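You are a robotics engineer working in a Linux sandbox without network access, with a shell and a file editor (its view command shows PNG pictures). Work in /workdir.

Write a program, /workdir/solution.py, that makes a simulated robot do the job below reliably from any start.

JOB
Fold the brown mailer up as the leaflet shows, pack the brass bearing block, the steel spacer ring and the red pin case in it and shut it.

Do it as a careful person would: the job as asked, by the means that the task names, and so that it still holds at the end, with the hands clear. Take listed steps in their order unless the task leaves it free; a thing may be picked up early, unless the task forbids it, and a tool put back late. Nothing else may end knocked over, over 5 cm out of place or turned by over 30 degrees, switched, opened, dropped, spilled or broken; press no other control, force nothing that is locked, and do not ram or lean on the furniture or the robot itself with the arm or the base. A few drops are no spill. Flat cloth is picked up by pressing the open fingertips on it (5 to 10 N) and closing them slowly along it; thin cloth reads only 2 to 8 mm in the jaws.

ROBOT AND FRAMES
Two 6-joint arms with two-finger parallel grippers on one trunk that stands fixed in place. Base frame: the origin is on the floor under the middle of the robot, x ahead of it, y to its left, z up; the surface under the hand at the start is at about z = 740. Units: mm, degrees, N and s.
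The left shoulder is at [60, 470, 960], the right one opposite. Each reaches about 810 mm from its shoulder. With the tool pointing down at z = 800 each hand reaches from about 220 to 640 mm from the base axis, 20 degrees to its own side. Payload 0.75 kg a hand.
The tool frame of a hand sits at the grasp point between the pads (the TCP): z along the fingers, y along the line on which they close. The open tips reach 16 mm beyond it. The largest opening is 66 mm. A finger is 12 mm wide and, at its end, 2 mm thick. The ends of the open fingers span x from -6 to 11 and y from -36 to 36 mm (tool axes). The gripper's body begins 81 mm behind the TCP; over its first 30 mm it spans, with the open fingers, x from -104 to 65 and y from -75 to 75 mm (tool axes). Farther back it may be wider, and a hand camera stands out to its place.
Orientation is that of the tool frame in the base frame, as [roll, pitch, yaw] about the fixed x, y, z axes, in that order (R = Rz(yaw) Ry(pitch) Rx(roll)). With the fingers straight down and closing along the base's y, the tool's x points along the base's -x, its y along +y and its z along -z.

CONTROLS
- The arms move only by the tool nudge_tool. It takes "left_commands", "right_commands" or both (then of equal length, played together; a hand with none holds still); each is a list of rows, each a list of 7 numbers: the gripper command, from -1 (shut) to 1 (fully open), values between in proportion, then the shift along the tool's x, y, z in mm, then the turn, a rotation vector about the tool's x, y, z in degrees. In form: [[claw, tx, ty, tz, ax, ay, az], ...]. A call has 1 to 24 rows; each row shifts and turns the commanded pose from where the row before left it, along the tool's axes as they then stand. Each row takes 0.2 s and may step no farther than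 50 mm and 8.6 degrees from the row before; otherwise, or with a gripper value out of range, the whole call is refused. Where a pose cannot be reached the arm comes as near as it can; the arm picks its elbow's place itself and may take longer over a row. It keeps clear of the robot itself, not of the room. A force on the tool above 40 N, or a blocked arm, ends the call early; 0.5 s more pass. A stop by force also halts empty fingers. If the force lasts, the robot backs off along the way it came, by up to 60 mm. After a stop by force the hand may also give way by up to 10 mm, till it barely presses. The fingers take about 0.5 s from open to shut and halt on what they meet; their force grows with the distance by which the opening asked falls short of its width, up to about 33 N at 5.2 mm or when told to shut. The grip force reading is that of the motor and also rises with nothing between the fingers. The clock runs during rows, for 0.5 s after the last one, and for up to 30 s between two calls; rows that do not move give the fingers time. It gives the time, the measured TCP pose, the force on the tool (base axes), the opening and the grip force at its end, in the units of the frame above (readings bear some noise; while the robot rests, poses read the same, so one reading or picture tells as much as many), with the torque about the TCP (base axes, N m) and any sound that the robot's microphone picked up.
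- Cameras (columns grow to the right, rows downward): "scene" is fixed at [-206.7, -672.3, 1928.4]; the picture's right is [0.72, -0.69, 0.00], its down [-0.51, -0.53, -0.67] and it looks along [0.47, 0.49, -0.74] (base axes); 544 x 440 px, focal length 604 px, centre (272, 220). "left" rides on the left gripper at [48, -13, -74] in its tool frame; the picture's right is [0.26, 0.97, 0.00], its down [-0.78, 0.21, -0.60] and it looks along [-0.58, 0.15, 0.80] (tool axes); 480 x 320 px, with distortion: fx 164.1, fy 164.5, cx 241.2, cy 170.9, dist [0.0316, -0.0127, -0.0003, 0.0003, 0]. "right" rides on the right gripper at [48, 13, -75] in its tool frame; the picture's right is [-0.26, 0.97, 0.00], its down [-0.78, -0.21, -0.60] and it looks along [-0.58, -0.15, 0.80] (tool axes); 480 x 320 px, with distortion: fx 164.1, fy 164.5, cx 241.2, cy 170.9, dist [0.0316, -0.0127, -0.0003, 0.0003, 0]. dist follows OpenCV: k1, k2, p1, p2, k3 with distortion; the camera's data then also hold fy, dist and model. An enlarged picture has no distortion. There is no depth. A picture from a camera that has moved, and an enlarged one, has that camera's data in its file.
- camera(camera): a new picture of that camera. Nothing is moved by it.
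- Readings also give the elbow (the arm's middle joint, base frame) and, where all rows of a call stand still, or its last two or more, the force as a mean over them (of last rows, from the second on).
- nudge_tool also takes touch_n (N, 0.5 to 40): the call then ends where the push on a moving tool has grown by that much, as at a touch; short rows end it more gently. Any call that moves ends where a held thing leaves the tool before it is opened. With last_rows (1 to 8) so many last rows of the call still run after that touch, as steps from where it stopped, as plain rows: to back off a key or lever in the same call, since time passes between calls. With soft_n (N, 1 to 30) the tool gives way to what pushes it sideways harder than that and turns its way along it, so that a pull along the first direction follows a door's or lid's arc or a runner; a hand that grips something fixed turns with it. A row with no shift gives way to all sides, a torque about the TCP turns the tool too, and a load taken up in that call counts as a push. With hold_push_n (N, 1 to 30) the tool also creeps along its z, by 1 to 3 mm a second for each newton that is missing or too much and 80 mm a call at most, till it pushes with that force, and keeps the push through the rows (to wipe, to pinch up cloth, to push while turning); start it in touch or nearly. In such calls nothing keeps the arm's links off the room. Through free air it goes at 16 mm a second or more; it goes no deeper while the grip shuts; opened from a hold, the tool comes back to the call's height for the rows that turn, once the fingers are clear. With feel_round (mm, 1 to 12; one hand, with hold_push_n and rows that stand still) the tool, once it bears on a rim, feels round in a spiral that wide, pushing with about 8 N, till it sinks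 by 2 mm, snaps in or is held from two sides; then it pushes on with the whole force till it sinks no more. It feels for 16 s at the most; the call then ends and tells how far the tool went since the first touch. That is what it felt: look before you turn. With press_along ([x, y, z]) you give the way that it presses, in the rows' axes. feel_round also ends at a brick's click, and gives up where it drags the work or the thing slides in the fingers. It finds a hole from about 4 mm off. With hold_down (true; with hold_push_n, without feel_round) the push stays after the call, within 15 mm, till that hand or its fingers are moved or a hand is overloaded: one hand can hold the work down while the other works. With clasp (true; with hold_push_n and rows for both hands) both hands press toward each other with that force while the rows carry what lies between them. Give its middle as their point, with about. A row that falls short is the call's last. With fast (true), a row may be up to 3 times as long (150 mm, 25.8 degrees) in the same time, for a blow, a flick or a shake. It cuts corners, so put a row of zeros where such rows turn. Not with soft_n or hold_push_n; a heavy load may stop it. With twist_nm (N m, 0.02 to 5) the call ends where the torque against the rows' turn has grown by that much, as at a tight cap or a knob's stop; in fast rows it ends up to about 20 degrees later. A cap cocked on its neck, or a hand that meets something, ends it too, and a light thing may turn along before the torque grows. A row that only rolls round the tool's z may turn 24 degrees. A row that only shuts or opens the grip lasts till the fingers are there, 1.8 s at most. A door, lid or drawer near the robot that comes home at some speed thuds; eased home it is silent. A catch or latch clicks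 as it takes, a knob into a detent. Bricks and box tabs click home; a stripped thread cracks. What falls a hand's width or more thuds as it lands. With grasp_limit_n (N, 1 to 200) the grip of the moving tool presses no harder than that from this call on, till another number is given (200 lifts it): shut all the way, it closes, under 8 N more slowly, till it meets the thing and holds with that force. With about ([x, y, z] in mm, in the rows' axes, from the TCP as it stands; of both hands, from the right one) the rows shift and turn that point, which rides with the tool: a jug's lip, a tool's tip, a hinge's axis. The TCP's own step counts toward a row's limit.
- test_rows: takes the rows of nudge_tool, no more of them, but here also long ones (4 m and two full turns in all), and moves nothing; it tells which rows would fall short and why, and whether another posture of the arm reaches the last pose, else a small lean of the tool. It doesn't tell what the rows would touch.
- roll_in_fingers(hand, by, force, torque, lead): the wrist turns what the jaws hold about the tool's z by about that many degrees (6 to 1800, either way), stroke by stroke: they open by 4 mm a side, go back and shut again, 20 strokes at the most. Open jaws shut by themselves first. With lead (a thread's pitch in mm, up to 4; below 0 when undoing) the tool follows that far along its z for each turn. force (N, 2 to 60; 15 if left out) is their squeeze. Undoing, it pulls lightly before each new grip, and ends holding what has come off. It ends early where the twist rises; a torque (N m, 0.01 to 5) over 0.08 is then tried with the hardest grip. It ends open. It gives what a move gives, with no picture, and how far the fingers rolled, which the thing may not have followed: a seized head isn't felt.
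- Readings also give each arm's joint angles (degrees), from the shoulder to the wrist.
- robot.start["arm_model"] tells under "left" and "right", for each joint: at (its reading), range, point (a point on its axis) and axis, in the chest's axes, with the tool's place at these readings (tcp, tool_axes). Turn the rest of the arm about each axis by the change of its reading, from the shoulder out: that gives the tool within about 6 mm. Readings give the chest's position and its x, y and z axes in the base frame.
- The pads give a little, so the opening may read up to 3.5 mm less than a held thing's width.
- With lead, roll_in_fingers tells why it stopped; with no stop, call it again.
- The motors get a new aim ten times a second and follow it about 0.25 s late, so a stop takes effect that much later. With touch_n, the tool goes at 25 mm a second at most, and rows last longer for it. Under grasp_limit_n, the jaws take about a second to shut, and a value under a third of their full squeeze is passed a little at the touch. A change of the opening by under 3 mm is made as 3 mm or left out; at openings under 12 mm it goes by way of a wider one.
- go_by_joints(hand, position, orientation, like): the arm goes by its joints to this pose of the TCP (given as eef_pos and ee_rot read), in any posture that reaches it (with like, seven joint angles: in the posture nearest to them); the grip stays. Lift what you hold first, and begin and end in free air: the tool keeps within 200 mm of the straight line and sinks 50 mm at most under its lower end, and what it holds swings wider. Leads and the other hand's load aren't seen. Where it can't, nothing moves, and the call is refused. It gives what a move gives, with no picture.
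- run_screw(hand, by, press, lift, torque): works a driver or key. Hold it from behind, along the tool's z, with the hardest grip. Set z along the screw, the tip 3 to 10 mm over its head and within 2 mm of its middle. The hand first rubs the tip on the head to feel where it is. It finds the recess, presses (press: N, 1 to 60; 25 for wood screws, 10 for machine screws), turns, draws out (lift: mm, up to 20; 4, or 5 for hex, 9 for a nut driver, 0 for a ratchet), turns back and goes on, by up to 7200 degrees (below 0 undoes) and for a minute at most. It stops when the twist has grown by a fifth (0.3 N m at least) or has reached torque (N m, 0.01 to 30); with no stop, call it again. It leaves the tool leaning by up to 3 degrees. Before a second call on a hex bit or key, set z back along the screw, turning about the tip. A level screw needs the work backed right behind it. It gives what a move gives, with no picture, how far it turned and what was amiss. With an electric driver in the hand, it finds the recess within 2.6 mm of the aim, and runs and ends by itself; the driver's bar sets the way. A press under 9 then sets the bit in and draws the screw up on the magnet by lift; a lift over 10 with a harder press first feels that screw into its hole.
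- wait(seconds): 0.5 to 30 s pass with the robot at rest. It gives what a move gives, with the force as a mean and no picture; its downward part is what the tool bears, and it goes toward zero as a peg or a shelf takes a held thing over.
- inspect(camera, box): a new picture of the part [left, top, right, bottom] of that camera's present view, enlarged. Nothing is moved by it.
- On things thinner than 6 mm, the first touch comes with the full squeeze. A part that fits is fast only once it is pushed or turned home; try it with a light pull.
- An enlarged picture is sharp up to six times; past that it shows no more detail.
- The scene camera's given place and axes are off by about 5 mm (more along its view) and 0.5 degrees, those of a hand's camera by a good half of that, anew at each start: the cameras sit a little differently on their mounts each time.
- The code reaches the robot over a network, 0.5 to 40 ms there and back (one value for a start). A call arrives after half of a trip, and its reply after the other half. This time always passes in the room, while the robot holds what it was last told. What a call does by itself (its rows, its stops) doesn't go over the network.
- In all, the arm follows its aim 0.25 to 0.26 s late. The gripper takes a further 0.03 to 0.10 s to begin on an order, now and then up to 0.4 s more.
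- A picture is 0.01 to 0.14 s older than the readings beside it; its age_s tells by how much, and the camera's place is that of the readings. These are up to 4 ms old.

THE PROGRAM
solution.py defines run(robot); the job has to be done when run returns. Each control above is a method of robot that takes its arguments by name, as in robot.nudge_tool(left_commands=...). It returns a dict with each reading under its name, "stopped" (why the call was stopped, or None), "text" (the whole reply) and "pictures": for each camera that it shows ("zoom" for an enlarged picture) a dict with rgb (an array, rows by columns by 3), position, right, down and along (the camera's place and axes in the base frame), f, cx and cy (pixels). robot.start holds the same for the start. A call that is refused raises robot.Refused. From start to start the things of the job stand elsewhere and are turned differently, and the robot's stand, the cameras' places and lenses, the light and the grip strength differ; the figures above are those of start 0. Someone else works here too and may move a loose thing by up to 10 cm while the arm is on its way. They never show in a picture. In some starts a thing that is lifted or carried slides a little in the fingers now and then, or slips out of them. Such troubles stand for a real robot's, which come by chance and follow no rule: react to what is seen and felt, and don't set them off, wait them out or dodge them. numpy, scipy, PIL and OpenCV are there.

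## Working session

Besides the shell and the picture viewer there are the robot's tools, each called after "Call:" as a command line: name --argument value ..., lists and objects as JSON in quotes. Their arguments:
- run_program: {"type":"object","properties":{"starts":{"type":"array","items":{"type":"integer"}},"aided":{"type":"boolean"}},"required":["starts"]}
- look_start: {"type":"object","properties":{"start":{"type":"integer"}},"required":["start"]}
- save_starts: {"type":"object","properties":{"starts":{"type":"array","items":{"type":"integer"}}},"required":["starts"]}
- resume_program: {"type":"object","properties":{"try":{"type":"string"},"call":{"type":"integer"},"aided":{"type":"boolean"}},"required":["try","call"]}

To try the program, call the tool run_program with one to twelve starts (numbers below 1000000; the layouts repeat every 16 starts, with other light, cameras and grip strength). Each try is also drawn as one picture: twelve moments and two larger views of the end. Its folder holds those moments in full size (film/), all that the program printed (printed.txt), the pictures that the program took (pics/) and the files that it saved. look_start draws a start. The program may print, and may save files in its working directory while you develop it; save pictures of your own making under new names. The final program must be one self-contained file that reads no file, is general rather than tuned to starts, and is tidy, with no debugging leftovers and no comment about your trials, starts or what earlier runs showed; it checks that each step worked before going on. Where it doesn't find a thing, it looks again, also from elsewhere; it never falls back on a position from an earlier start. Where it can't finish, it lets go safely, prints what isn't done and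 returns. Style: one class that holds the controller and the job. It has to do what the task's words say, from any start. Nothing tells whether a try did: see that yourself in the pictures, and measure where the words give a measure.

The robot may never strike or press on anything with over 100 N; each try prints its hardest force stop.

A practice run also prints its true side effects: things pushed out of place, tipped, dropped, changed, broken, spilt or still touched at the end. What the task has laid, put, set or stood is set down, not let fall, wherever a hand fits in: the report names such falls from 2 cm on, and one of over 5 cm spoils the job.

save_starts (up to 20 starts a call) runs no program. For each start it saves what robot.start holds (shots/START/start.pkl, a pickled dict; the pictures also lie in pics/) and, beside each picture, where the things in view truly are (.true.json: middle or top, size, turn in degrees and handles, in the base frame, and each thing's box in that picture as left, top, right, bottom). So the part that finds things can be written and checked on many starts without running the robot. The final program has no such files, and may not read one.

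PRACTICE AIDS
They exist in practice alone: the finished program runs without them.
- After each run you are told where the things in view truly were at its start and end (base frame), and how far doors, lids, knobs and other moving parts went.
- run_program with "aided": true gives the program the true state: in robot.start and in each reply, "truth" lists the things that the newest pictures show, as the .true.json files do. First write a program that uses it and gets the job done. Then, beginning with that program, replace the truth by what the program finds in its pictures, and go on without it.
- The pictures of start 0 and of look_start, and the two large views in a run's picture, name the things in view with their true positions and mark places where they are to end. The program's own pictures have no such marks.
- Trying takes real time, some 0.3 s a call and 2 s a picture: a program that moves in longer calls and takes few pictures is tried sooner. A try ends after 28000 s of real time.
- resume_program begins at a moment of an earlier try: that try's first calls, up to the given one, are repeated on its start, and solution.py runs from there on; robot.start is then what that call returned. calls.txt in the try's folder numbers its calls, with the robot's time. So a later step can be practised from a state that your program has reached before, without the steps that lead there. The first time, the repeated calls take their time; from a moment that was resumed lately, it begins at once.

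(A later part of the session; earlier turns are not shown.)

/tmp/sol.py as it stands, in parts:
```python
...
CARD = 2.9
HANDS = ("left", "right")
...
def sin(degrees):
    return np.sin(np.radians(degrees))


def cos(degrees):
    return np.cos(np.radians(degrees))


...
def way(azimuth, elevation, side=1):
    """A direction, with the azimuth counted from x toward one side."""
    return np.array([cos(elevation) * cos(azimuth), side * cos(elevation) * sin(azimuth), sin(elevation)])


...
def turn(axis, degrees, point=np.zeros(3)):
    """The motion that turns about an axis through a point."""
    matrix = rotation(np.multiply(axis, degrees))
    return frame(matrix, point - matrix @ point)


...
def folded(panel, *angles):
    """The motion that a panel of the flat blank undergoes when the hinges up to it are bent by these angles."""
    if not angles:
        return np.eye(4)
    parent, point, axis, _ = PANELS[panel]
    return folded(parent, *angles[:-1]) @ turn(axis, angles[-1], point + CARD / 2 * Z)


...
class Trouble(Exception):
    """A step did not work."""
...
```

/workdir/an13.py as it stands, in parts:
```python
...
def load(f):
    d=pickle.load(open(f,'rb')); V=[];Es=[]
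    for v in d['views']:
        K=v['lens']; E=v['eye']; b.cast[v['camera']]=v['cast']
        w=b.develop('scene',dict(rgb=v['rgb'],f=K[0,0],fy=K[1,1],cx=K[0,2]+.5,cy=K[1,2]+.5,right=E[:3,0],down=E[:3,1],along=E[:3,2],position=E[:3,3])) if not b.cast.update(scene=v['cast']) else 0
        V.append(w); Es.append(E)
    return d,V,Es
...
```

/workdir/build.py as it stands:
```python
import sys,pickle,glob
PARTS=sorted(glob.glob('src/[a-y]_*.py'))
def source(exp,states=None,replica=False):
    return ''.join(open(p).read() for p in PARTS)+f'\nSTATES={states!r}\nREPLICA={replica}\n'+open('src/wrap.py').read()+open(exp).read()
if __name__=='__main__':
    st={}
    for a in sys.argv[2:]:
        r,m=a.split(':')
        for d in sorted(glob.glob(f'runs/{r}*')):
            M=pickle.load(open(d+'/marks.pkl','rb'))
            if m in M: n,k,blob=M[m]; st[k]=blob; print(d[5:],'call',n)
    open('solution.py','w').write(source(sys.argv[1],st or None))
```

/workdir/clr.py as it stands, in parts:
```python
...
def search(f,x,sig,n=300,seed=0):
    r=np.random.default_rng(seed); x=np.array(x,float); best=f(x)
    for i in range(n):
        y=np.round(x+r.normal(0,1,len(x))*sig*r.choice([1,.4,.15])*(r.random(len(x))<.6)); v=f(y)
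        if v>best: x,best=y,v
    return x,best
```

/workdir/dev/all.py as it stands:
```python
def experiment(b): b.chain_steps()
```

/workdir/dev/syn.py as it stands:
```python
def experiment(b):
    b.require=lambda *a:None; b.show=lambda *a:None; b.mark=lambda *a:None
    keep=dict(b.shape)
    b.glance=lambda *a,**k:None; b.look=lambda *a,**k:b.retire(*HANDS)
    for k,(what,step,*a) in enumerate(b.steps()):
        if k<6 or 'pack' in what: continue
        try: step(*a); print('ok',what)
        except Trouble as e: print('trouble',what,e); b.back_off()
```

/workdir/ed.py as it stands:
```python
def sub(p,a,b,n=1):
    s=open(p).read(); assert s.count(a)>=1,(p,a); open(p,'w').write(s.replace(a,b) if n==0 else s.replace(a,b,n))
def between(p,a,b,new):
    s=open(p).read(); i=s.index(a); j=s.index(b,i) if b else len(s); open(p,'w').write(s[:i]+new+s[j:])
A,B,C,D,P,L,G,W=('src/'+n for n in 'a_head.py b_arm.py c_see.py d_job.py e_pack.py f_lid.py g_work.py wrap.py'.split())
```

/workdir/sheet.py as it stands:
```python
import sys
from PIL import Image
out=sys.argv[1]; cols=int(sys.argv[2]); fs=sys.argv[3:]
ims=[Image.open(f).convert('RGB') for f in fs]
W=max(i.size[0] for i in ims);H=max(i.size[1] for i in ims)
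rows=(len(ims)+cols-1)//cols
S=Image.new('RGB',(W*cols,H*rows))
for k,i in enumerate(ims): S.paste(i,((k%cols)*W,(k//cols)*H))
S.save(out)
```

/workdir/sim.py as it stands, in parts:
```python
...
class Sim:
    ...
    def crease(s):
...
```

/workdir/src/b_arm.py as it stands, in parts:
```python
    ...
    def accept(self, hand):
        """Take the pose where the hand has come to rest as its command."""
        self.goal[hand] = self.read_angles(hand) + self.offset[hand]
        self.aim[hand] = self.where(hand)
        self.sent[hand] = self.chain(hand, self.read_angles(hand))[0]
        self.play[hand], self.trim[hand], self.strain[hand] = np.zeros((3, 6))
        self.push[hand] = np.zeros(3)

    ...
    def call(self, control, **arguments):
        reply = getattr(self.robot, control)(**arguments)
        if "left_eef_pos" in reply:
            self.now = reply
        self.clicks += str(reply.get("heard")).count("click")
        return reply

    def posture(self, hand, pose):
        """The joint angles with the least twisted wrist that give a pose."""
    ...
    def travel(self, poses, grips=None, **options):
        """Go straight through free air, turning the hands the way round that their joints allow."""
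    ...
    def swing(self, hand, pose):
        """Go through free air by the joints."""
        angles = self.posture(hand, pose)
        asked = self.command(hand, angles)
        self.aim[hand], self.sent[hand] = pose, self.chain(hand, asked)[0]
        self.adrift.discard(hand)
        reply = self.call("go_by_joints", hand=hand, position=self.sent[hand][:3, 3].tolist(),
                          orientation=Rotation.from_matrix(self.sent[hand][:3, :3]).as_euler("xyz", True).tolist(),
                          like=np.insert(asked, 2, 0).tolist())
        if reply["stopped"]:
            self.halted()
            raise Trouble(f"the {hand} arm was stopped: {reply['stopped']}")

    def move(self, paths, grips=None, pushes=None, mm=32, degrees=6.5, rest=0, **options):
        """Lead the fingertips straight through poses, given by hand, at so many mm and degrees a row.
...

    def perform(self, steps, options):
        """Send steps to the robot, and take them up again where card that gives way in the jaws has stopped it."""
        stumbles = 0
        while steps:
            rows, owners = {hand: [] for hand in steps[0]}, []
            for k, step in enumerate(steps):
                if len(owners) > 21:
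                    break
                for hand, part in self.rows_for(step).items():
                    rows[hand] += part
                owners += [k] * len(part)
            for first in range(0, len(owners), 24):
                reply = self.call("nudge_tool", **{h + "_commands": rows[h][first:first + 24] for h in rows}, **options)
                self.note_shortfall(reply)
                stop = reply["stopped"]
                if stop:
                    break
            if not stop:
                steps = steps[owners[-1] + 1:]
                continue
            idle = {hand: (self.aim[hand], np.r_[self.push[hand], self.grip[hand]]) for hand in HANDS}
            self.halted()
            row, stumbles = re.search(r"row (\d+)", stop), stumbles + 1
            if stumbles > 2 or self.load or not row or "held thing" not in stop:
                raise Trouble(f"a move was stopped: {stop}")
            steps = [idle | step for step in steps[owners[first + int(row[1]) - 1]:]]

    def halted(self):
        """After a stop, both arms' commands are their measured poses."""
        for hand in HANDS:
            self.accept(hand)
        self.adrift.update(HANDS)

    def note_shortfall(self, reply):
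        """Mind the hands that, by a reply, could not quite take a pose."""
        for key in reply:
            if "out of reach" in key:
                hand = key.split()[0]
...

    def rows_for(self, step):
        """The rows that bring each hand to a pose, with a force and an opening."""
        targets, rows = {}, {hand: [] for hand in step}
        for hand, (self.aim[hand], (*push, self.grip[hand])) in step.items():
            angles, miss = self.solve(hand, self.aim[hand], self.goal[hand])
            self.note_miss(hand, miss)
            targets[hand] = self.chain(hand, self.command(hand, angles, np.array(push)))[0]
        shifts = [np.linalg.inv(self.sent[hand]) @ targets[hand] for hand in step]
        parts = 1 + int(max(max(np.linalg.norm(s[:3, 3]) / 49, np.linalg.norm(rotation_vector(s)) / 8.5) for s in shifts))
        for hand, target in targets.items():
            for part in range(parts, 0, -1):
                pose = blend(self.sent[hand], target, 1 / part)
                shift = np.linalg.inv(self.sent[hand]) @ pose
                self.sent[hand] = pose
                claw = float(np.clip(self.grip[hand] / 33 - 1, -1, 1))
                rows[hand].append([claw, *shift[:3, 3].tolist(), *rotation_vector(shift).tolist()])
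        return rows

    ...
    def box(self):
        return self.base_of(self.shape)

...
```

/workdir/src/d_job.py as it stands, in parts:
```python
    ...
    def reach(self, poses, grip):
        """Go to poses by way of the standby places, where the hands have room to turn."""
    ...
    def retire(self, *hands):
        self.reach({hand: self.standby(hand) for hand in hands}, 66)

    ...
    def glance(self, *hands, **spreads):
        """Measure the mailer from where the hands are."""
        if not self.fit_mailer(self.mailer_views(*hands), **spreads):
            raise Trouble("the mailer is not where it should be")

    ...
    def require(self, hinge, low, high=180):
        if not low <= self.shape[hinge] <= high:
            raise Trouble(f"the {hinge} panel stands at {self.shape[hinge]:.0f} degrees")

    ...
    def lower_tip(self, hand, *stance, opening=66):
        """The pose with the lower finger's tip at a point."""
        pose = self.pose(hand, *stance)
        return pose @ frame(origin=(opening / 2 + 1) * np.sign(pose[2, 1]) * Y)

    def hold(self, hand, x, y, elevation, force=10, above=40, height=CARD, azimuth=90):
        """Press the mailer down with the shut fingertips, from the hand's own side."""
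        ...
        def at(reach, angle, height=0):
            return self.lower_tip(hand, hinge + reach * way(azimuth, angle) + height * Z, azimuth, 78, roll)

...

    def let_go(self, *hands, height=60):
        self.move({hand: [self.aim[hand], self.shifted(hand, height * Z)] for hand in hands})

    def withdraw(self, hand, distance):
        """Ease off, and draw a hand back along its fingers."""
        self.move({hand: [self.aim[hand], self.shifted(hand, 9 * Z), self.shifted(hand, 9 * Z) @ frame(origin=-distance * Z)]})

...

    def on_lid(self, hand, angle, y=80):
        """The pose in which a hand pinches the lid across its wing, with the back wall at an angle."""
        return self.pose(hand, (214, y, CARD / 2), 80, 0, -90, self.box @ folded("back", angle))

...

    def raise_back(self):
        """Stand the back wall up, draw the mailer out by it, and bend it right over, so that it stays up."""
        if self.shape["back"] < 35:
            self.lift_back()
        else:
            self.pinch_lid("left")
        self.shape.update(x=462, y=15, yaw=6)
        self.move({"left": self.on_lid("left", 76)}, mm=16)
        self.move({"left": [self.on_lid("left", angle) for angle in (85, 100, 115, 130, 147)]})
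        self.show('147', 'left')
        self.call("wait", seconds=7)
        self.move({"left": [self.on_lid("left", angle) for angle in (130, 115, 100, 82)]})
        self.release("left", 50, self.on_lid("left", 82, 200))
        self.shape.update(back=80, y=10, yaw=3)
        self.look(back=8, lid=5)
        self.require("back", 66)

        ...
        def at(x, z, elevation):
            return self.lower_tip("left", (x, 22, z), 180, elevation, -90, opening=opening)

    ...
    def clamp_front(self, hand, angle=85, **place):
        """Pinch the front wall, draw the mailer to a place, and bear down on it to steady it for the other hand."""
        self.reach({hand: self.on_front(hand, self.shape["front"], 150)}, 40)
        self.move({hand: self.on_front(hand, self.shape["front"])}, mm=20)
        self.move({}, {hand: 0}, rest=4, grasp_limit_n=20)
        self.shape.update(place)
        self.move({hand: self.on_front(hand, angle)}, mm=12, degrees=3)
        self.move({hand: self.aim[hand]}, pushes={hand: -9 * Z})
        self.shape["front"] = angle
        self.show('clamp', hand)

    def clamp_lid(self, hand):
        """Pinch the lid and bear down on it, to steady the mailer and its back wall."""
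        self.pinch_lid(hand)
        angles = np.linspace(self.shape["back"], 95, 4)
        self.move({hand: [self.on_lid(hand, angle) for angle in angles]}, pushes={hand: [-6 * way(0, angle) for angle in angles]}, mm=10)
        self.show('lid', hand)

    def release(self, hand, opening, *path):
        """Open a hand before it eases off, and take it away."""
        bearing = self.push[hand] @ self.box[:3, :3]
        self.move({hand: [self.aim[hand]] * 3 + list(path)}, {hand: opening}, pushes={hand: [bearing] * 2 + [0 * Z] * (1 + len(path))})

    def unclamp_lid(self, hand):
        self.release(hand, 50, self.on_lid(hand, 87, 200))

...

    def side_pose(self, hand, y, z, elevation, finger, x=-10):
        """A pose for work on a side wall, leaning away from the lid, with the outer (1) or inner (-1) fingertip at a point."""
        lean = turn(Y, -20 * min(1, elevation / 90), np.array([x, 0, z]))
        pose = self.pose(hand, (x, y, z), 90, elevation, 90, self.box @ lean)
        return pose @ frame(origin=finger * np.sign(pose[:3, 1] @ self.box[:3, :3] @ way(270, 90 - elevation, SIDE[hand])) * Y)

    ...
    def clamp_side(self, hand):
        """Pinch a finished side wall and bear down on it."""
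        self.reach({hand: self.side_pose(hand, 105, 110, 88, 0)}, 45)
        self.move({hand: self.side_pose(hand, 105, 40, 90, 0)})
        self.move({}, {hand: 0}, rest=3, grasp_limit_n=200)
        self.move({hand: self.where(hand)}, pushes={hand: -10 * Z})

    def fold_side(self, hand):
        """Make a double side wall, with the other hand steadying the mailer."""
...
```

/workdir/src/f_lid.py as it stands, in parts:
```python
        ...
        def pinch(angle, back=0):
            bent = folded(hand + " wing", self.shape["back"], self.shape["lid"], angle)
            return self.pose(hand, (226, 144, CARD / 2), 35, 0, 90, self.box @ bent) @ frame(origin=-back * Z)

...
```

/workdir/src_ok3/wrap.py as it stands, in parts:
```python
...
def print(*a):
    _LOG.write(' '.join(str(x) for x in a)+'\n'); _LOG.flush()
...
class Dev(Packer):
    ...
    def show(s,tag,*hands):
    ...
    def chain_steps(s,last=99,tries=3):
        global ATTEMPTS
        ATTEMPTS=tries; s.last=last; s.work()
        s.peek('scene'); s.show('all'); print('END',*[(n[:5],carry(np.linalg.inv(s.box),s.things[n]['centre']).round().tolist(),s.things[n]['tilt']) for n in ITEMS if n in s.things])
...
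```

```bash
cd /workdir && rm -rf src_ok4 && cp -r src src_ok4
cat > /tmp/e1.py <<'E'
from ed import *
between(B,"    def perform(self","    def rows_for(self",'''    def perform(self, steps, options):
        """Send steps to the robot. Go on after a row that fell a little short, or where card gave way in the jaws."""
        stumbles = 0
        while steps:
            rows, owners = {hand: [] for hand in steps[0]}, []
            for k, step in enumerate(steps):
                if len(owners) > 21:
                    break
                for hand, part in self.rows_for(step).items():
                    rows[hand] += part
                owners += [k] * len(part)
            for first in range(0, len(owners), 24):
                reply = self.call("nudge_tool", **{h + "_commands": rows[h][first:first + 24] for h in rows}, **options)
                stop = reply["stopped"] or " ".join(str(reply[key]) for key in reply if "out of reach" in key)
                if stop:
                    break
            if not stop:
                steps = steps[owners[-1] + 1:]
                continue
            idle = {hand: (self.aim[hand], np.r_[self.push[hand], self.grip[hand]]) for hand in HANDS if reply["stopped"]}
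            self.halted(*(idle or rows))
            row, stumbles = re.search(r"row (\\d+)", stop), stumbles + 1
            if reply["stopped"]:
                harmless = "held thing" in stop and not self.load
            else:
                harmless = all(float(mm) < 15 for mm in re.findall(r"short by ([\\d.]+) mm", stop))
            if stumbles > 3 or not row or not harmless:
                raise Trouble(f"a move was stopped: {stop}")
            steps = [idle | step for step in steps[owners[first + int(row[1]) - 1] + (not idle):]]

    def halted(self, *hands):
        """Take up the measured poses of hands that have been stopped on their way."""
        for hand in hands:
            self.accept(hand)
        self.adrift.update(hands)

''')
sub(B,"            self.halted()\n            raise Trouble(f\"the {hand} arm was","            self.halted(*HANDS)\n            raise Trouble(f\"the {hand} arm was")
between(D,"    def release(self","    def unclamp_lid",'''    def release(self, hand, opening, *path):
        """Open a hand while it eases off, and take it away."""
        shares = [0.8, 0.6, 0.3, 0] + [0] * len(path)
        self.move({hand: [self.aim[hand]] * 4 + list(path)}, {hand: opening}, pushes={hand: np.outer(shares, self.push[hand] @ self.box[:3, :3])})

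''')
between(D,"    def on_lid(self","    def raise_back",'''    def on_lid(self, hand, angle, y=80, wing=0):
        """The pose in which a hand pinches the lid across its wing, with the back wall at an angle."""
        return self.pose(hand, (214, y, CARD / 2), 80, 0, -90, self.box @ folded(hand + " wing", angle, 0, wing))

    def pinch_lid(self, hand):
        back, wing = self.shape["back"], max(0, self.shape[hand + " wing"] - 12)
        self.reach({hand: self.on_lid(hand, back, 200, wing)}, 50)
        self.move({hand: [self.on_lid(hand, back, 110, wing), self.on_lid(hand, back)]}, mm=24)
        self.pinch(hand, 15)
        self.shape[hand + " wing"] = min(9, self.shape[hand + " wing"])

    def lift_back(self):
        """Get a finger under the left wing, lift lid and back wall with the wing caged in the jaws, and take hold of the lid."""
        def under(y, z, elevation, angle=0, opening=66):
            pose = self.lower_tip("left", (218, y, z), 90, elevation, -90, opening=opening)
            return self.box @ folded("back", angle) @ np.linalg.inv(self.box) @ pose

        if self.shape["left wing"] < 7:
            self.hold("right", 215, 5, 60, force=12, above=70)
            self.glance("left")
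            self.pry("left", np.array([218, 97.3, 0]), 90, 63.7, 33, 7.5, 90)
            self.let_go(*HANDS, height=40)
        self.hold("right", -10, 87, 44, above=30)
        self.travel({"left": under(185, 90, 50)}, {"left": 66})
        self.move({"left": under(185, 40, 38)})
        self.glance("left", **{"left wing": 8})
        self.require("left wing", 5)
        self.move({"left": [under(172, 6, 38), under(155, 4.5, 38), under(124, 4.5, 38)]}, mm=8)
        lift = ((120, -1, 34, 8, 42), (105, -1, 25, 16, 24), (90, -1, 15, 28, 17), (78, -1, 8, 40, 16))
        self.move({"left": [under(*step) for step in lift]}, {"left": [step[-1] for step in lift]}, mm=12)
        self.show('40', *HANDS)
        self.move({"left": [self.on_lid("left", angle) for angle in (65, 85, 103)]})
        self.pinch("left", 15)
        self.shape["left wing"] = 9
        self.show('pinch', *HANDS)
        self.move({"left": [self.on_lid("left", angle) for angle in (90, 76)]})
        self.withdraw("right", 130)

''')
sub(D,"    def let_go(self",'''    def pinch(self, hand, force=200):
        """Shut a hand on a panel."""
        self.move({}, {hand: 0}, rest=4, grasp_limit_n=force)
        if self.now[hand + "_grip_width"] < 1:
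            raise Trouble(f"the {hand} hand has missed its panel")

    def let_go(self''')
sub(D,"        self.move({}, {hand: 0}, rest=4, grasp_limit_n=20)\n","        self.pinch(hand, 20)\n")
sub(D,"        self.move({}, {hand: 0}, rest=3, grasp_limit_n=200)\n","        self.pinch(hand)\n")
sub(L,"        self.move({}, {hand: 0}, rest=3, grasp_limit_n=200)\n","        self.pinch(hand)\n",0)
sub(D,'np.linspace(self.shape["back"], 95, 4)','np.linspace(self.shape["back"], 94, 4)')
sub(D,"finger, x=-10):","finger, x=-14):")
sub(D,"turn(Y, -20 * min(1, elevation / 90)","turn(Y, -12 * min(1, elevation / 90)")
sub(D,"(x, y, z), 90, elevation, 90, self.box @ lean)","(x, y, z), 90, elevation, -90, self.box @ lean)")
E
python3 /tmp/e1.py || PYTHONPATH=. python3 /tmp/e1.py
cat > dev/x7.py <<'E'
def experiment(b):
    import types
    pry=b.pry
    b.pry=lambda h,hi,az,r,a,f,ro:pry(h,hi,az,r,PRY,f,ro)
    b.VERB=2; b.raise_back()
PRY=50
E
python3 rs2.py dev/x7.py 4 "keep=False" 2>&1 | cut -c1-220; ls st
```

```text
 23 edge      l[218 128  7] e[-0.3 2.6 0.2] f[-10 16 -1] g66 q[34 52 67 12 56 28] r[214 -5  3] e[-0.6 0.5 -0. ] f[-3 -8 13] g-2 q[39 62 51 30 51 23] box(0,-0,-0) 
        r_fing1>lid:14.8 l_fing1>table:12.2 l_fing1>lw:8.7
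 24 pried     l[209 94 48] e[-9.1 -9.9 -6.8] f[-18 16  3] g66 q[37 50 60 11 63 31] r[214 -4  3] e[-0.8 1.3 -0.1] f[-2 -4 14] g-2 q[39 62 51 30 51 23] box(-0,-0,-0) lw61
        l_fing1>lw:8.7 r_fing1>lid:5.3
 37 40        l[196 94 104] e[18. 17.1 0.2] f[14 0 -8] g16 q[23 47 100 114 68 79] r[-9 -89  3] e[0.8 -1.6 0. ] f[2 -2 17] g-2 q[46 34 127 117 35 -66] box(9,-3,-5) B31 lid8 lw32
        l_fing1>lw:2.0 r_fing1>lid:7.1 r_fing1>floor:19.1 l_fing-1>lw:6.6
   HIT 38 raise_back:899>lift_back:889>perform:299 ('right_bracket', 'rw') 2.4
   HIT 39 raise_back:899>lift_back:890>pinch:815>perform:299 ('right_rail', 'rw') 1.4
 39 pinch     l[42 83 148] e[8.2 3. 2.5] f[9 -4 -7] g4 q[34 28 130 123 67 5] r[-10 -89  3] e[0.3 -1.3 -0.2] f[1 -1 16] g-2 q[46 34 127 117 34 -66] box(9,-4,-5) B107 lid-1 lw8 rw-11
        l_fing1>lw:2.4 l_fing-1>lw:6.6 r_fing1>floor:19.0 l_fing-1>lid:12.6 l_fing1>lid:13.6
 43 147       l[-63 73 92] e[-6.2 -6.7 10.1] f[4 -3 10] g3 q[32 44 119 133 75 -47] box(-8,-17,1) B137 lid13 lbe-7 lw0 rbe-7 rw-5
        l_fing1>lid:14.7 l_fing1>lw:7.0 l_fing-1>lid:12.6 l_fing-1>lw:6.3 r_fing1>floor:14.6
sim 90 real 12.5
1.pkl
2.pkl
3.pkl
4.pkl
5.pkl
B.pkl
D.pkl
E.pkl
F.pkl
G.pkl
H.pkl
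I.pkl
K.pkl
```

```bash
cd /workdir && sed -i 's/PRY=50/PRY=33/' dev/x7.py && python3 rs2.py dev/x7.py 4 "keep=False" 2>&1 | cut -c1-220; cat > dev/x8.py <<'E'
def experiment(b):
    b.done=6; b.require=lambda *a:None
    b.chain_steps(11,1)
E
timeout 550 python3 rs2.py dev/x8.py 5 "keep=True" 2>&1 | cut -c1-200
```

```text
 23 edge      l[218 128  7] e[-0.3 2.6 0.2] f[-10 16 -1] g66 q[34 52 67 12 56 28] r[214 -5  3] e[-0.6 0.5 -0. ] f[-3 -8 13] g-2 q[39 62 51 30 51 23] box(0,-0,-0) 
        r_fing1>lid:14.8 l_fing1>table:12.2 l_fing1>lw:8.7
 24 pried     l[218 114 45] e[0.3 -2.2 4.8] f[-5 10 -1] g66 q[35 49 64 11 60 30] r[214 -4  3] e[-0.7 1.2 -0.1] f[-2 -6 14] g-2 q[39 62 51 30 51 23] box(0,-0,-0) lw40
        l_fing1>lw:9.1 r_fing1>lid:5.2
 37 40        l[190 89 103] e[11.9 11.9 -0.3] f[13 -1 -8] g16 q[23 47 100 113 69 79] r[-10 -87  4] e[-0.5 -0.2 0.6] f[1 -1 17] g-2 q[46 34 127 117 35 -66] box(2,-1,-1) tilt2 B31 lid8 lw16 rfe2 rO2
        l_fing1>lw:4.8 r_fing1>lid:7.1 r_fing1>floor:18.7 l_fing-1>lw:2.9 l_fing-1>lid:4.1
 39 pinch     l[52 90 155] e[18.8 9.9 10.1] f[9 4 -2] g3 q[33 27 130 123 68 6] r[-10 -88  4] e[-0.1 -0.7 0.3] f[1 -1 17] g-2 q[46 34 127 117 34 -66] box(5,-2,-3) B94 lw6
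        l_fing-1>lid:12.3 r_fing1>floor:9.8 l_fing-1>lw:6.6 l_fing1>lw:4.6 l_fing1>lid:8.5
   HIT 41 raise_back:899>lift_back:894>withdraw:824>perform:299 ('right_bracket', 'rw') 2.4
 43 147       l[-57 78 91] e[0.6 -2.1 9. ] f[4 -1 9] g3 q[31 45 119 133 75 -47] box(-17,-27,-8) B137 lid12 lbe-8 rfe0 rbe-8 rO0
        l_fing1>lid:12.7 l_fing1>lw:8.6 l_fing-1>lid:9.7 l_fing-1>lw:8.1 r_fing1>floor:8.6
sim 89 real 11.2
 62 tipped    l[-112  24  75] e[-0.3 0.3 -1.8] f[-7 13 3] g66 r[159 -79 116] e[-0.8 0.1 -3.1] f[-18 -7  6] g3 box(1,0,0) B47 lid8 lbe-0 lw15 rfe0 rbe-0
 72 broken    l[-94 23 39] e[-0.5 0.7 -2.1] f[3 -4 5] g66 r[-29 -78  3] e[-0.5 -0.3 -0.1] f[2 0 17] g-2 box(-0,0,-0) B49 lid10
   HIT 78 chain_steps:1549>work:1429>raise_front:950>hold:781>perform:299 ('right_bracket', 'rw') 0.1
 80 132       l[1 29 55] e[4.4 7. -4.9] f[-16 14  2] g66 r[27 -92  3] e[-0.3 -0.1 -0.2] f[2 1 17] g-1 box(-0,0,-0) 
 81 152       l[11 29 38] e[1.2 6.8 -8.2] f[-16 14  3] g66 r[27 -92  3] e[-0.3 -0.1 -0.2] f[2 1 17] g-1 box(-0,0,0) 
 82 held      l[11 29 38] e[1.3 6.8 -8.3] f[-16 14  3] g66 r[27 -92  3] e[-0.3 -0.1 -0.2] f[2 1 17] g-1 box(-0,0,0) 
MARK 6 88
  if keep: save(S,s,n)
             ~~~~^^^^^^^
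  File "/workdir/rs2.py", line 9, in save
    pickle.dump((st,{k:getattr(S,k) for k in KEYS},S.m.actuator_forcerange.copy(),{k:v for k,v in b.__dict__.items() if k not in('robot',)}),open(f'st/{name}.pkl','wb'))
    ~~~~~~~~~~~^^^^^^^^^^^^^^^^^^^^^^^^^^^^^^^^^^^^^^^^^^^^^^^^^^^^^^^^^^^^^^^^^^^^^^^^^^^^^^^^^^^^^^^^^^^^^^^^^^^^^^^^^^^^^^^^^^^^^^^^^^^^^^^^^^^^^^^^^^^^^^^^^^^^^^^^^^
AttributeError: Can't get local object 'experiment.<locals>.<lambda>'

sim 157 real 5.5
```

```bash
cd /workdir && cat > dev/synth.py <<'E'
def synth(b,at=(450,0,0),**ang):
    import mujoco
    S=b.robot
    b.retire(*HANDS)
    j=S.m.joint('floor').qposadr[0]; S.d.qpos[j:j+7]=[at[0]/1000,at[1]/1000,.7415,np.cos(np.radians(at[2]/2)),0,0,np.sin(np.radians(at[2]/2))]; S.d.qvel[:]=0
    S.d.qpos[S.hq]=0; S.rest[:]=0; S.top[:]=0
    for n,a in ang.items():
        i=S.H.index(n); S.d.qpos[S.hq[i]]=S.rest[i]=np.radians(a); S.top[i]=np.radians(a/.6)
    S.crease(); mujoco.mj_forward(S.m,S.d); b.call('wait',seconds=1); b.shape.update(b.true)
E
cat dev/synth.py > dev/x8.py; cat >> dev/x8.py <<'E'
def experiment(b):
    synth(b,F=84,B=71,lfe=78,lbe=76,rfe=78,rbe=76,lw=8)
    b.require=lambda *a:None; b.VERB=1
    call=b.call
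    def c2(c,**a):
        n=sum(b.robot.latched.values()); r=call(c,**a); b.clicks+=sum(b.robot.latched.values())-n; return r
    b.call=c2
    for h in HANDS:
        try: b.fold_side(h)
        except Trouble as e: print(e); break
E
timeout 550 python3 rs2.py dev/x8.py 4 "keep=False" 2>&1 | cut -c1-200
cat > dev/x7.py <<'E'
def experiment(b):
    mv=b.move
    def m2(*a,**k):
        mv(*a,**k)
        if b.true['back']>5: b.show('mv','left')
    b.move=m2
    b.VERB=2; b.lift_back()
E
python3 rs2.py dev/x7.py 4 "keep=False" 2>&1 | cut -c1-220 | tail -16
```

```text
 21 clamp     r[-65 -53 52] e[-0.3 -1.1 -3.3] f[3 4 12] g3 box(-0,-0,0) F92 B66 lfe78 lbe76 lw8 rfe78 rbe76
 26 tipped    l[-12 265 56] e[-0.1 0. -0.8] f[5 1 6] g66 r[-54 -51 73] e[-0.1 -0.7 -2.3] f[-13 -10  3] g3 box(3,3,-1) tilt11 F90 B63
 28 lowered   l[-18 224 29] e[-1.2 0.6 -2.3] f[-10  4  7] g66 r[-66 -54 47] e[-2.1 -3.9 -8.7] f[3 2 10] g3 box(-0,-1,-1) F92 B65 lT5 lI5
 29 scoop     l[-15 210 28] e[0.9 4.5 -2.9] f[-10  6  7] g66 box(-1,-1,-0) lT9 lI8
 30 up        l[-14 72 143] e[2.5 2.9 -2.2] f[-12 10  2] g66 box(-4,-0,0) lfe89 lbe91 lO90 lT14 lI9
 34 flat      l[-1 122 82] e[12.7 10.8 3.3] f[-9 11 7] g66 box(-0,-0,0) lbe95 lT32 lI16 MISS93
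 46 lid       r[59 -82 145] e[2.6 -1.8 -3.4] f[17 6 -2] g3 box(-1,-3,-0) F90 B90 lid5 lbe90 lw6 lT37 lI12
   HIT 47 fold_side:1118>close_side:1077>perform:299>c2:1579 ('left', 'UNREACHED') 2.3
 47 rolled    l[-1 100 58] e[13.6 -6.5 28.7] f[-13 16 21] g32 box(-8,-1,-6) F88 B86 lid0 lw8 lT102 lI52 rw-5 MISS162
 48 squeezed  l[6 102 61] e[19.7 -6. 34. ] f[-8 12 24] g30 box(-8,1,-8) lI54 rw-7 MISS165
 49 back      l[10 102 63] e[24. -2.3 35.9] f[8 -4 18] g18 box(-7,1,-7) lI44 MISS154
 50 sheared   l[13 107 64] e[26.7 -6.1 37.1] f[-10 15 28] g29 box(-10,5,-10) lid-3 lI64 rw-11 MISS182
 51 back      l[16 105 65] e[30.1 0.7 37.9] f[9 -4 18] g16 box(-9,5,-10) lI46 MISS175
 52 sheared   l[17 109 65] e[31. -4.2 37.5] f[-9 15 28] g28 box(-10,8,-11) lI64 MISS182
   HIT 53 fold_side:1118>close_side:1085>perform:299>c2:1579 ('right_rail', 'rw') 4.4
 53 back      l[20 107 65] e[33.7 2.7 38.3] f[11 -5 17] g15 box(-8,8,-11) lid-1 lI47 MISS175
 54 sheared   l[20 111 64] e[33.7 -2.2 37.3] f[-9 15 27] g28 box(-10,11,-12) lid-4 lI65 rw-14 MISS182
 55 back      l[22 109 65] e[36.2 4.6 38.3] f[12 -5 17] g15 box(-8,10,-12) lid-1 lI47 rw-12 MISS175
 56 sheared   l[22 113 64] e[35.8 -0.5 37.1] f[-8 15 27] g27 box(-10,13,-13) lid-4 lI66 rw-15 MISS182
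the left tabs did not click home
sim 105 real 14.9
 24 pried     l[218 114 45] e[0.3 -2.2 4.8] f[-5 10 -1] g66 q[35 49 64 11 60 30] r[214 -4  3] e[-0.7 1.2 -0.1] f[-2 -6 14] g-2 q[39 62 51 30 51 23] box(0,-0,-0) lw40
        l_fing1>lw:9.1 r_fing1>lid:5.2
 37 mv        l[190 89 103] e[11.9 11.9 -0.3] f[13 -1 -8] g16 q[23 47 100 113 69 79] box(2,-1,-1) tilt2 B31 lid8 lw16 rfe2 rO2
        l_fing1>lw:4.8 r_fing1>lid:7.1 r_fing1>floor:18.7 l_fing-1>lw:2.9 l_fing-1>lid:4.1
 37 40        l[190 89 103] e[11.9 11.9 -0.3] f[13 -1 -8] g16 q[23 47 100 113 69 79] r[-10 -87  4] e[-0.5 -0.2 0.6] f[1 -1 17] g-2 q[46 34 127 117 35 -66] box(2,-1,-1) tilt2 
 38 mv        l[54 91 154] e[20.6 11.2 8.7] f[10 4 -3] g16 q[33 27 130 123 68 6] box(4,-2,-2) B89 lid12
        l_fing-1>lid:8.8 r_fing1>floor:9.5 l_fing-1>lw:1.5
 39 mv        l[52 90 155] e[18.8 9.9 10.1] f[9 4 -2] g3 q[33 27 130 123 68 6] box(5,-2,-3) B94 lid9 lw6
        l_fing-1>lid:12.3 r_fing1>floor:9.8 l_fing1>lw:4.6 l_fing-1>lw:6.6 l_fing1>lid:8.5
 39 pinch     l[52 90 155] e[18.8 9.9 10.1] f[9 4 -2] g3 q[33 27 130 123 68 6] r[-10 -88  4] e[-0.1 -0.7 0.3] f[1 -1 17] g-2 q[46 34 127 117 34 -66] box(5,-2,-3) 
 40 mv        l[116 89 148] e[13.6 8.5 3.7] f[-10  7  9] g3 q[26 35 113 108 69 45] box(6,-3,-3) B74 lid3 rfe0 rO0
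        l_fing1>lid:9.3 l_fing1>lw:4.1 l_fing-1>lid:9.6 l_fing-1>lw:4.5 r_fing1>floor:8.6
   HIT 41 lift_back:894>withdraw:824>m2:1568>perform:299 ('right_bracket', 'rw') 2.4
 41 mv        l[107 83 146] e[4.3 2.8 1.6] f[-8 5 7] g3 q[27 35 113 107 69 46] box(-14,-8,-5) tilt2 B69 lid7
        l_fing1>lid:10.1 l_fing1>lw:4.0 l_fing-1>lid:9.7 l_fing-1>lw:4.2 r_fing1>floor:6.0
sim 63 real 6.9
```

```bash
cd /workdir && cat dev/synth.py > dev/x9.py; cat >> dev/x9.py <<'E'
def experiment(b):
    b.shape.update(x=450,y=0,yaw=0); print(b.arm['left']['range'].T)
    for roll,ln in ((90,20),(-90,12),(-90,20)):
      for y,z,el in ((285,30,38),(100,120,38),(180,100,50),(90,80,84),(108,27,102),(113,27,108)):
        lean=turn(Y,-ln*min(1,el/90),np.array([-14,0,z])); p=b.pose('left',(-14,y,z),90,el,roll,b.box@lean)
        try: print(roll,ln,el,b.posture('left',p))
        except Trouble as e: print(roll,ln,el,e)
E
python3 rs2.py dev/x9.py 4 "keep=False" 2>&1 | cut -c1-220
```

```text
[[-175. -104.    2. -175. -105. -175.]
 [ 175.   70.  178.  175.  126.  175.]]
90 20 38 [  2.4  35.6 117.4  77.9  53.2 -66.6]
90 20 38 [ 29.1  27.8 105.5  78.9  41.1 -36.4]
90 20 50 [ 23.6  21.9 113.4  64.7  35.9 -32.3]
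90 20 84 [ 49.1  33.5  87.3 -14.5  43.3  57.2]
90 20 102 [ 53.   45.6  76.8 -27.4  58.5  69.8]
90 20 108 [ 54.   48.9  71.5 -29.   66.3  70.6]
-90 12 38 [  2.4  35.8 116.8  75.4  54.2 117.8]
-90 12 38 [ 28.9  28.1 104.9  76.8  42.9 147.9]
-90 12 50 [ 23.1  22.7 111.7  60.9  39.5 153.8]
-90 12 84 [  47.1   35.4   82.4   -5.3   50.2 -130.5]
-90 12 102 [  51.    47.5   71.6  -18.8   64.1 -119.1]
-90 12 108 [  52.    50.8   66.2  -21.4   71.7 -117.8]
-90 20 38 [  2.4  35.3 118.5  78.7  53.  112.3]
-90 20 38 [ 29.5  27.3 106.6  79.9  40.6 142.6]
-90 20 50 [ 23.9  21.5 114.5  65.8  35.4 146.8]
-90 20 84 [  49.5   33.1   88.3  -14.9   42.6 -121.9]
-90 20 102 [  53.5   45.3   77.9  -27.6   58.  -109.4]
-90 20 108 [  54.4   48.5   72.6  -29.2   65.8 -108.7]
sim 11 real 0.3
```

```bash
cd /workdir && cat > /tmp/e1.py <<'E'
from ed import *
sub(D,'np.linspace(self.shape["back"], 94, 4)','np.linspace(self.shape["back"], 93, 4)')
sub(D,"finger, x=-14):","finger, x=-10):")
sub(D,"turn(Y, -12 * min(1, elevation / 90)","turn(Y, -np.interp(z, (27, 48), (20.5, 27)) * min(1, elevation / 90)")
sub(D,"(x, y, z), 90, elevation, -90, self.box @ lean)","(x, y, z), 90, elevation, 90, self.box @ lean)")
E
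PYTHONPATH=. python3 /tmp/e1.py; timeout 550 python3 rs2.py dev/x8.py 4 "keep=False" 2>&1 | cut -c1-200;  python3 rs2.py dev/syn.py 5 "keep=False" 2>&1 | grep -v HIT | cut -c1-150
```

```text
 21 clamp     r[-65 -53 52] e[-0.3 -1.1 -3.3] f[3 4 12] g3 box(-0,-0,0) F92 B66 lfe78 lbe76 lw8 rfe78 rbe76
 25 tipped    l[-13 265 56] e[-0.1 0. -0.8] f[5 1 6] g66 r[-55 -52 73] e[-0.1 -0.7 -2.3] f[-13 -10  3] g3 box(2,1,-0) tilt11 B63
 27 lowered   l[-15 224 29] e[-1.1 0.7 -2.3] f[-10  4  7] g66 r[-66 -54 49] e[-1.2 -3.1 -6.5] f[3 2 11] g3 box(-0,-1,-0) lT5 lI5
 28 scoop     l[-13 210 28] e[1.2 4.8 -2.9] f[-10  6  7] g66 box(-0,-1,-0) lT9 lI8
 29 up        l[-13 72 143] e[2.8 2.9 -1.8] f[-11 10  3] g66 box(-4,-1,1) lfe89 lbe91 lO90 lT13
 33 flat      l[-6 114 83] e[2.5 2.6 4. ] f[-11 15  8] g66 box(-0,-0,0) lbe100 lT37 lI46
 45 lid       r[61 -81 145] e[1.7 -0.7 -3.4] f[17 6 -2] g3 box(-1,-0,-0) F89 B90 lid4 lbe90 lw4 lT45 lI41
   HIT 46 fold_side:1118>close_side:1077>perform:299>c2:1579 ('left_bracket', 'lid') 4.2
 46 rolled    l[-10 104 33] e[0.8 -2.2 3.3] f[-11 16  6] g27 box(-1,-0,-0) F87 lw8 lT102 lI67
   HIT 47 fold_side:1118>close_side:1080>perform:299>c2:1579 ('left_bracket', 'lw') 1.7
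 47 squeezed  l[-12 102 34] e[-1.7 -6.3 7.2] f[-14 20 10] g16 box(0,-6,1) lT90 lI90 rw2
 65 clamp     l[-66 52 52] e[-1.6 0.2 -3.4] f[3 -4 12] g3 box(-1,-1,-1) F91 B85 lid1 rw0
 69 tipped    l[-54 52 73] e[-0.3 0.5 -2.3] f[-13 10  3] g3 r[-8 -263  56] e[-0.1 -0. -0.8] f[5 -1 6] g66 box(3,-0,1) tilt11 
 71 lowered   l[-66 54 49] e[-1.7 2.5 -6.7] f[3 -2 11] g3 r[-15 -224  29] e[-1.1 -0.7 -2. ] f[-10 -4  8] g66 box(1,2,1) rO4 rT2 rI2
 72 scoop     r[-14 -209  28] e[0.5 -3.6 -2.6] f[-10 -5  8] g66 box(1,2,1) rT5 rI5
 73 up        r[-13 -72 142] e[2.1 -2.4 -2. ] f[-11 -10  3] g66 box(-1,2,0) rfe90 rbe90 rO91 rT12 rI8
 77 flat      r[-7 -113  80] e[1.8 -1.3 0.9] f[-9 -13  5] g66 box(-0,0,-0) rT70 rI13
 89 rolled    r[-10 -104  31] e[0.9 2.1 2.1] f[-10 -15  5] g27 box(-0,0,0) B87 rT102 rI67
 90 squeezed  r[-10 -104  34] e[-0.4 3.8 6.6] f[-13 -21 10] g16 box(-0,4,-0) rT90 rI90
sim 174 real 16.9
ok raise the front wall
trouble fold the right ears in the left hand has missed its panel
trouble fold the left ears in the right hand has missed its panel
trouble fold the left side wall the right hand has missed its panel
trouble fold the right side wall the left hand has missed its panel
ok seat the side walls
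trouble bend the tuck the left hand has missed its panel
trouble bend the left wing the left hand has missed its panel
trouble bend the right wing the right hand has missed its panel
STOPPED force 41 in row 8
trouble put the wings in a move was stopped: force 41 in row 8
STOPPED force 45 in row 1
 move was stopped: force 41 in row 8

During handling of the above exception, another exception occurred:

Traceback (most recent call last):
  File "/workdir/rs2.py", line 20, in runsim
    try: g['experiment'](b)
         ~~~~~~~~~~~~~~~^^^
  File "src", line 1572, in experiment
  File "src", line 1416, in back_off
  File "src", line 706, in retire
  File "src", line 699, in reach
  File "src", line 285, in move
  File "src", line 314, in perform
Trouble: a move was stopped: force 45 in row 1

sim 314 real 13.7
```

```bash
cd /workdir && for s in 8 20 22 9 16; do echo == $s; awk '/MARK 14/{f=1} f' runs/058_start$s/log.txt | grep -E 'MOVED|fit|MARK' | cut -c1-130; done 2>&1 | head -80
```

```text
== 8
MARK 14 505 t 778.1
524 fit 0.01 x 456(+5) y 5(+3) yaw -1(+0) lid 4(+3) tk 48(-2~3)
MARK 15 525 t 808.6
543 fit 0.01 x 455(+4) y 5(+3) yaw -0(-0) lid 5(+3) lw 55(-0)
MARK 16 544 t 832.3
562 fit 0.02 x 458(+4) y 5(+3) yaw 0(+0) lid 4(+2) rw 57(+1)
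MARK 17 563 t 858.0
   MOVED 572 red p [458.0, 57.0, 752.0] [446.0, 58.0, 752.0] 2.0 0
582 fit 0.00 x 445(+4) y 5(+2) yaw 2(+0) lid 45(+3) tk 44(-4) lw 85(-3) rw 87(-1~6)
MARK 18 583 t 889.9
599 fit 0.00 x 446(+5) y 5(+3) yaw 2(-0)
   MOVED 600 red p [445.0, 58.0, 752.0] [456.0, 53.0, 752.0] -2.0 0
   MOVED 619 leafl [742.0, 69.0, 873.0] [747.0, 67.0, 873.0] -92.0 0
619 fit 0.00 x 451(+3) y 1(+3) yaw -1(-0) lid 86(-5) tk 85(-4)
MARK 19 620 t 938.1
== 20
MARK 14 529 t 806.8
   MOVED 537 brass [457.0, -34.0, 751.0] [469.0, -33.0, 751.0] -1.0 0
   MOVED 537 steel [435.0, 18.0, 751.0] [449.0, 20.0, 751.0] -17.0 0
   MOVED 537 red p [459.0, 63.0, 752.0] [475.0, 63.0, 752.0] -1.0 0
548 fit 0.00 x 466(+1) y 5(-3) yaw -1(-1) lid 4(+3) tk 50(+3~10)
MARK 15 549 t 837.6
567 fit 0.00 x 467(+1) y 5(-3) yaw -0(-0) lid 4(+2) lw 56(-0)
MARK 16 568 t 861.7
586 fit 0.00 x 468(+1) y 4(-3) yaw -1(-0) lid 4(+3) rw 57(+2)
MARK 17 587 t 887.6
   MOVED 605 leafl [743.0, -27.0, 873.0] [750.0, -31.0, 873.0] -91.0 0
606 fit 0.00 x 454(-0) y 4(-3) yaw -2(+0) lid 45(+3) tk 44(-3) lw 87(-1~3) rw 87(-1~5)
MARK 18 607 t 920.5
622 fit 0.00 x 455(+1) y 4(-3) yaw -2(+0)
642 fit 0.00 x 453(-1) y 4(-3) yaw -2(+0) lid 89(-2) tk 91(+2~10)
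MARK 19 643 t 968.8
== 22
MARK 14 524 t 794.6
   MOVED 532 brass [460.0, -41.0, 751.0] [479.0, -40.0, 751.0] -179.0 0
   MOVED 532 steel [426.0, 15.0, 751.0] [446.0, 16.0, 751.0] 133.0 0
   MOVED 532 red p [457.0, 66.0, 752.0] [478.0, 67.0, 752.0] 1.0 0
543 fit 0.00 x 468(+1) y 8(-2) yaw 1(-0) lid 5(+4) tk 46(-2)
MARK 15 544 t 825.1
562 fit 0.00 x 469(+1) y 8(-3) yaw 1(-1) lid 5(+4) lw 55(-0)
MARK 16 563 t 848.7
581 fit 0.00 x 471(+2) y 9(-2) yaw 1(-1) lid 5(+4) rw 56(+1)
MARK 17 582 t 874.0
   MOVED 591 steel [448.0, 17.0, 751.0] [436.0, 16.0, 751.0] 135.0 0
   MOVED 591 red p [479.0, 68.0, 752.0] [466.0, 69.0, 752.0] 3.0 0
   MOVED 600 leafl [749.0, 50.0, 873.0] [752.0, 49.0, 873.0] -91.0 0
601 fit 0.00 x 457(-0) y 9(-2) yaw 2(-1) lid 46(+4) tk 42(-6) lw 88(-0~6) rw 88(-1~5)
MARK 18 602 t 906.7
618 fit 0.01 x 458(+1) y 8(-3) yaw 3(-0)
638 fit 0.00 x 457(-0) y 8(-3) yaw 3(-0) lid 104(+13) tk 92(+3~10)
MARK 19 639 t 953.9
== 9
MARK 14 533 t 816.8
   MOVED 541 brass [461.0, -42.0, 751.0] [473.0, -43.0, 751.0] 179.0 0
   MOVED 541 steel [429.0, 15.0, 751.0] [442.0, 14.0, 751.0] -171.0 0
   MOVED 541 red p [453.0, 61.0, 752.0] [468.0, 60.0, 752.0] -1.0 0
552 fit 0.00 x 468(+5) y 8(+2) yaw 0(+0) lid 4(+3) tk 50(+1~10)
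MARK 15 553 t 847.5
571 fit 0.00 x 471(+5) y 8(+1) yaw -1(+0) lid 4(+2) lw 56(-0)
MARK 16 572 t 872.4
590 fit 0.00 x 474(+6) y 9(+1) yaw -0(-0) lid 4(+2) rw 58(+2)
MARK 17 591 t 898.1
610 fit 0.00 x 462(+6) y 9(+1) yaw -1(-0) lid 46(+4) tk 46(-3) lw 88(-1~6) rw 84(-4~2)
MARK 18 611 t 931.2
627 fit 0.00 x 462(+6) y 9(+1) yaw -1(-0)
647 fit 0.00 x 462(+3) y 7(+1) yaw -3(+0) lid 90(-1) tk 86(-2)
MARK 19 648 t 980.2
== 16
MARK 14 492 t 758.8
511 fit 0.00 x 461(+3) y 5(+0) yaw -2(+0) lid 3(+2) tk 50(+1~2)
MARK 15 512 t 788.6
530 fit 0.00 x 461(+3) y 5(-0) yaw -1(-0) lid 4(+2) lw 54(-1)
MARK 16 531 t 813.0
549 fit 0.00 x 463(+2) y 4(+0) yaw -1(+1) lid 4(+2) rw 57(+2)
MARK 17 550 t 837.8
569 fit 0.00 x 452(+2) y 5(+0) yaw 1(+1) lid 46(+4) tk 45(-5) lw 84(-4) rw 87(-1~5)
MARK 18 570 t 869.8
586 fit 0.00 x 452(+2) y 6(+1) yaw 1(+1)
606 fit 0.00 x 451(+1) y 5(-0) yaw 1(+1) lid 90(-1) tk 91(+2~10)
```

```bash
cd /workdir && python3 build.py dev/all.py && ls runs/058_start20/ runs/058_start20/pics | tail -32 | tr '\n' ' '; sed -n 586,608p runs/058_start20/calls.txt | cut -c1-100; grep -i leaf runs/058_start20/*.txt | cut -c1-300 | head
```

```text
663_scene.json 663_scene.png 665_scene.json 665_scene.png 666_zoom.json 666_zoom.png 667_zoom.json 667_zoom.png 668_right.json 668_right.png 670_scene.json 670_scene.png 671_zoom.json 671_zoom.png 673_scene.json 673_scene.png 674_zoom.json 674_zoom.png 677_scene.json 677_scene.png 678_zoom.json 678_zoom.png 680_scene.json 680_scene.png 686_zoom.json 686_zoom.png 687_left.json 687_left.png 688_right.json 688_right.png 690_scene.json 690_scene.png 586 886.4 s camera
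587 887.6 s wait
588 888.3 s nudge_tool
589 893.3 s nudge_tool
590 894.3 s nudge_tool
591 895.7 s nudge_tool
592 898.9 s nudge_tool
593 899.0 s camera
594 901.4 s nudge_tool
595 901.4 s camera
596 904.2 s nudge_tool
597 904.2 s camera
598 904.3 s inspect
599 908.9 s wait
600 912.3 s nudge_tool
601 913.7 s nudge_tool
602 918.3 s nudge_tool
603 919.1 s nudge_tool
604 919.1 s inspect
605 919.2 s camera
606 919.2 s camera
607 920.5 s wait
608 921.2 s nudge_tool
runs/058_start20/log.txt:   MOVED 605 leafl [743.0, -27.0, 873.0] [750.0, -31.0, 873.0] -91.0 0
```

```bash
cd /workdir && ls runs/058_start20/pics | grep -E '^6[2-5].*png' | tr '\n' ' '; python3 sheet.py pics/a.png 2 $(ls runs/058_start20/pics/6[34]*_scene.png | tail -4)
```

```text
620_scene.png 623_scene.png 630_zoom.png 631_left.png 632_right.png 639_scene.png 641_scene.png 643_scene.png 644_zoom.png 650_zoom.png 651_left.png 652_right.png 
```

View /workdir/pics/a.png

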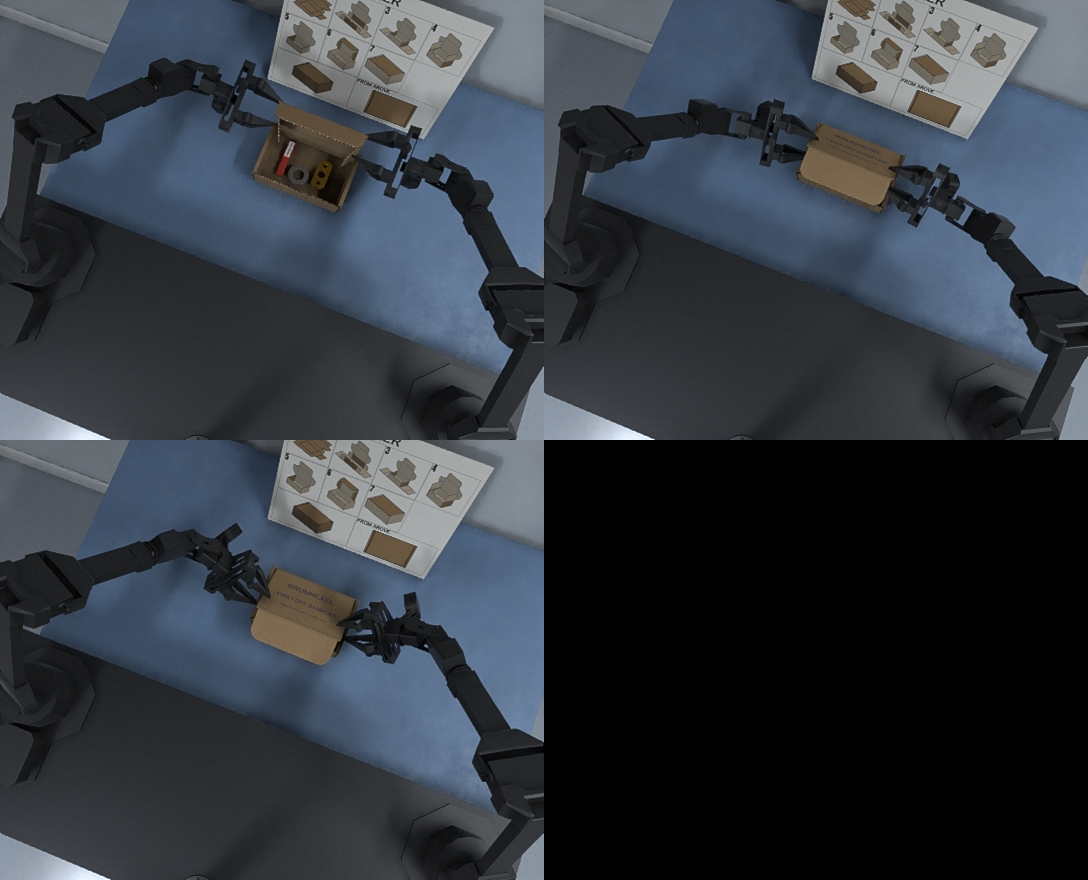

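```bash
cd /workdir && python3 - <<'E'
import json,glob
for s in range(16):
    for t in json.load(open(f'shots/{s}/pics/000_scene.true.json'))['things']:
        if 'leaf' in t['name']: print(s,{k:v for k,v in t.items() if k not in('name','box')})
E
```

```text
(no output)
```

```bash
cd /workdir && python3 - <<'E'
import json,glob,pickle
for f in sorted(glob.glob('runs/058_start*/view*.pkl'))[:3]+sorted(glob.glob('runs/058_start*/marks.pkl')):
    d=pickle.load(open(f,'rb'))
    th=d['things'] if 'things' in d else pickle.loads(d['0'][2])['things']
    print(f[5:18],[{k:v for k,v in t.items() if k not in('name','box')} for n,t in th.items() if 'leaf' in n])
E
```

```text
058_start10/m []
058_start13/m []
058_start16/m []
058_start19/m []
058_start20/m []
058_start22/m []
058_start30/m []
058_start44/m []
058_start5/ma []
058_start7/ma []
058_start8/ma []
058_start9/ma []
```

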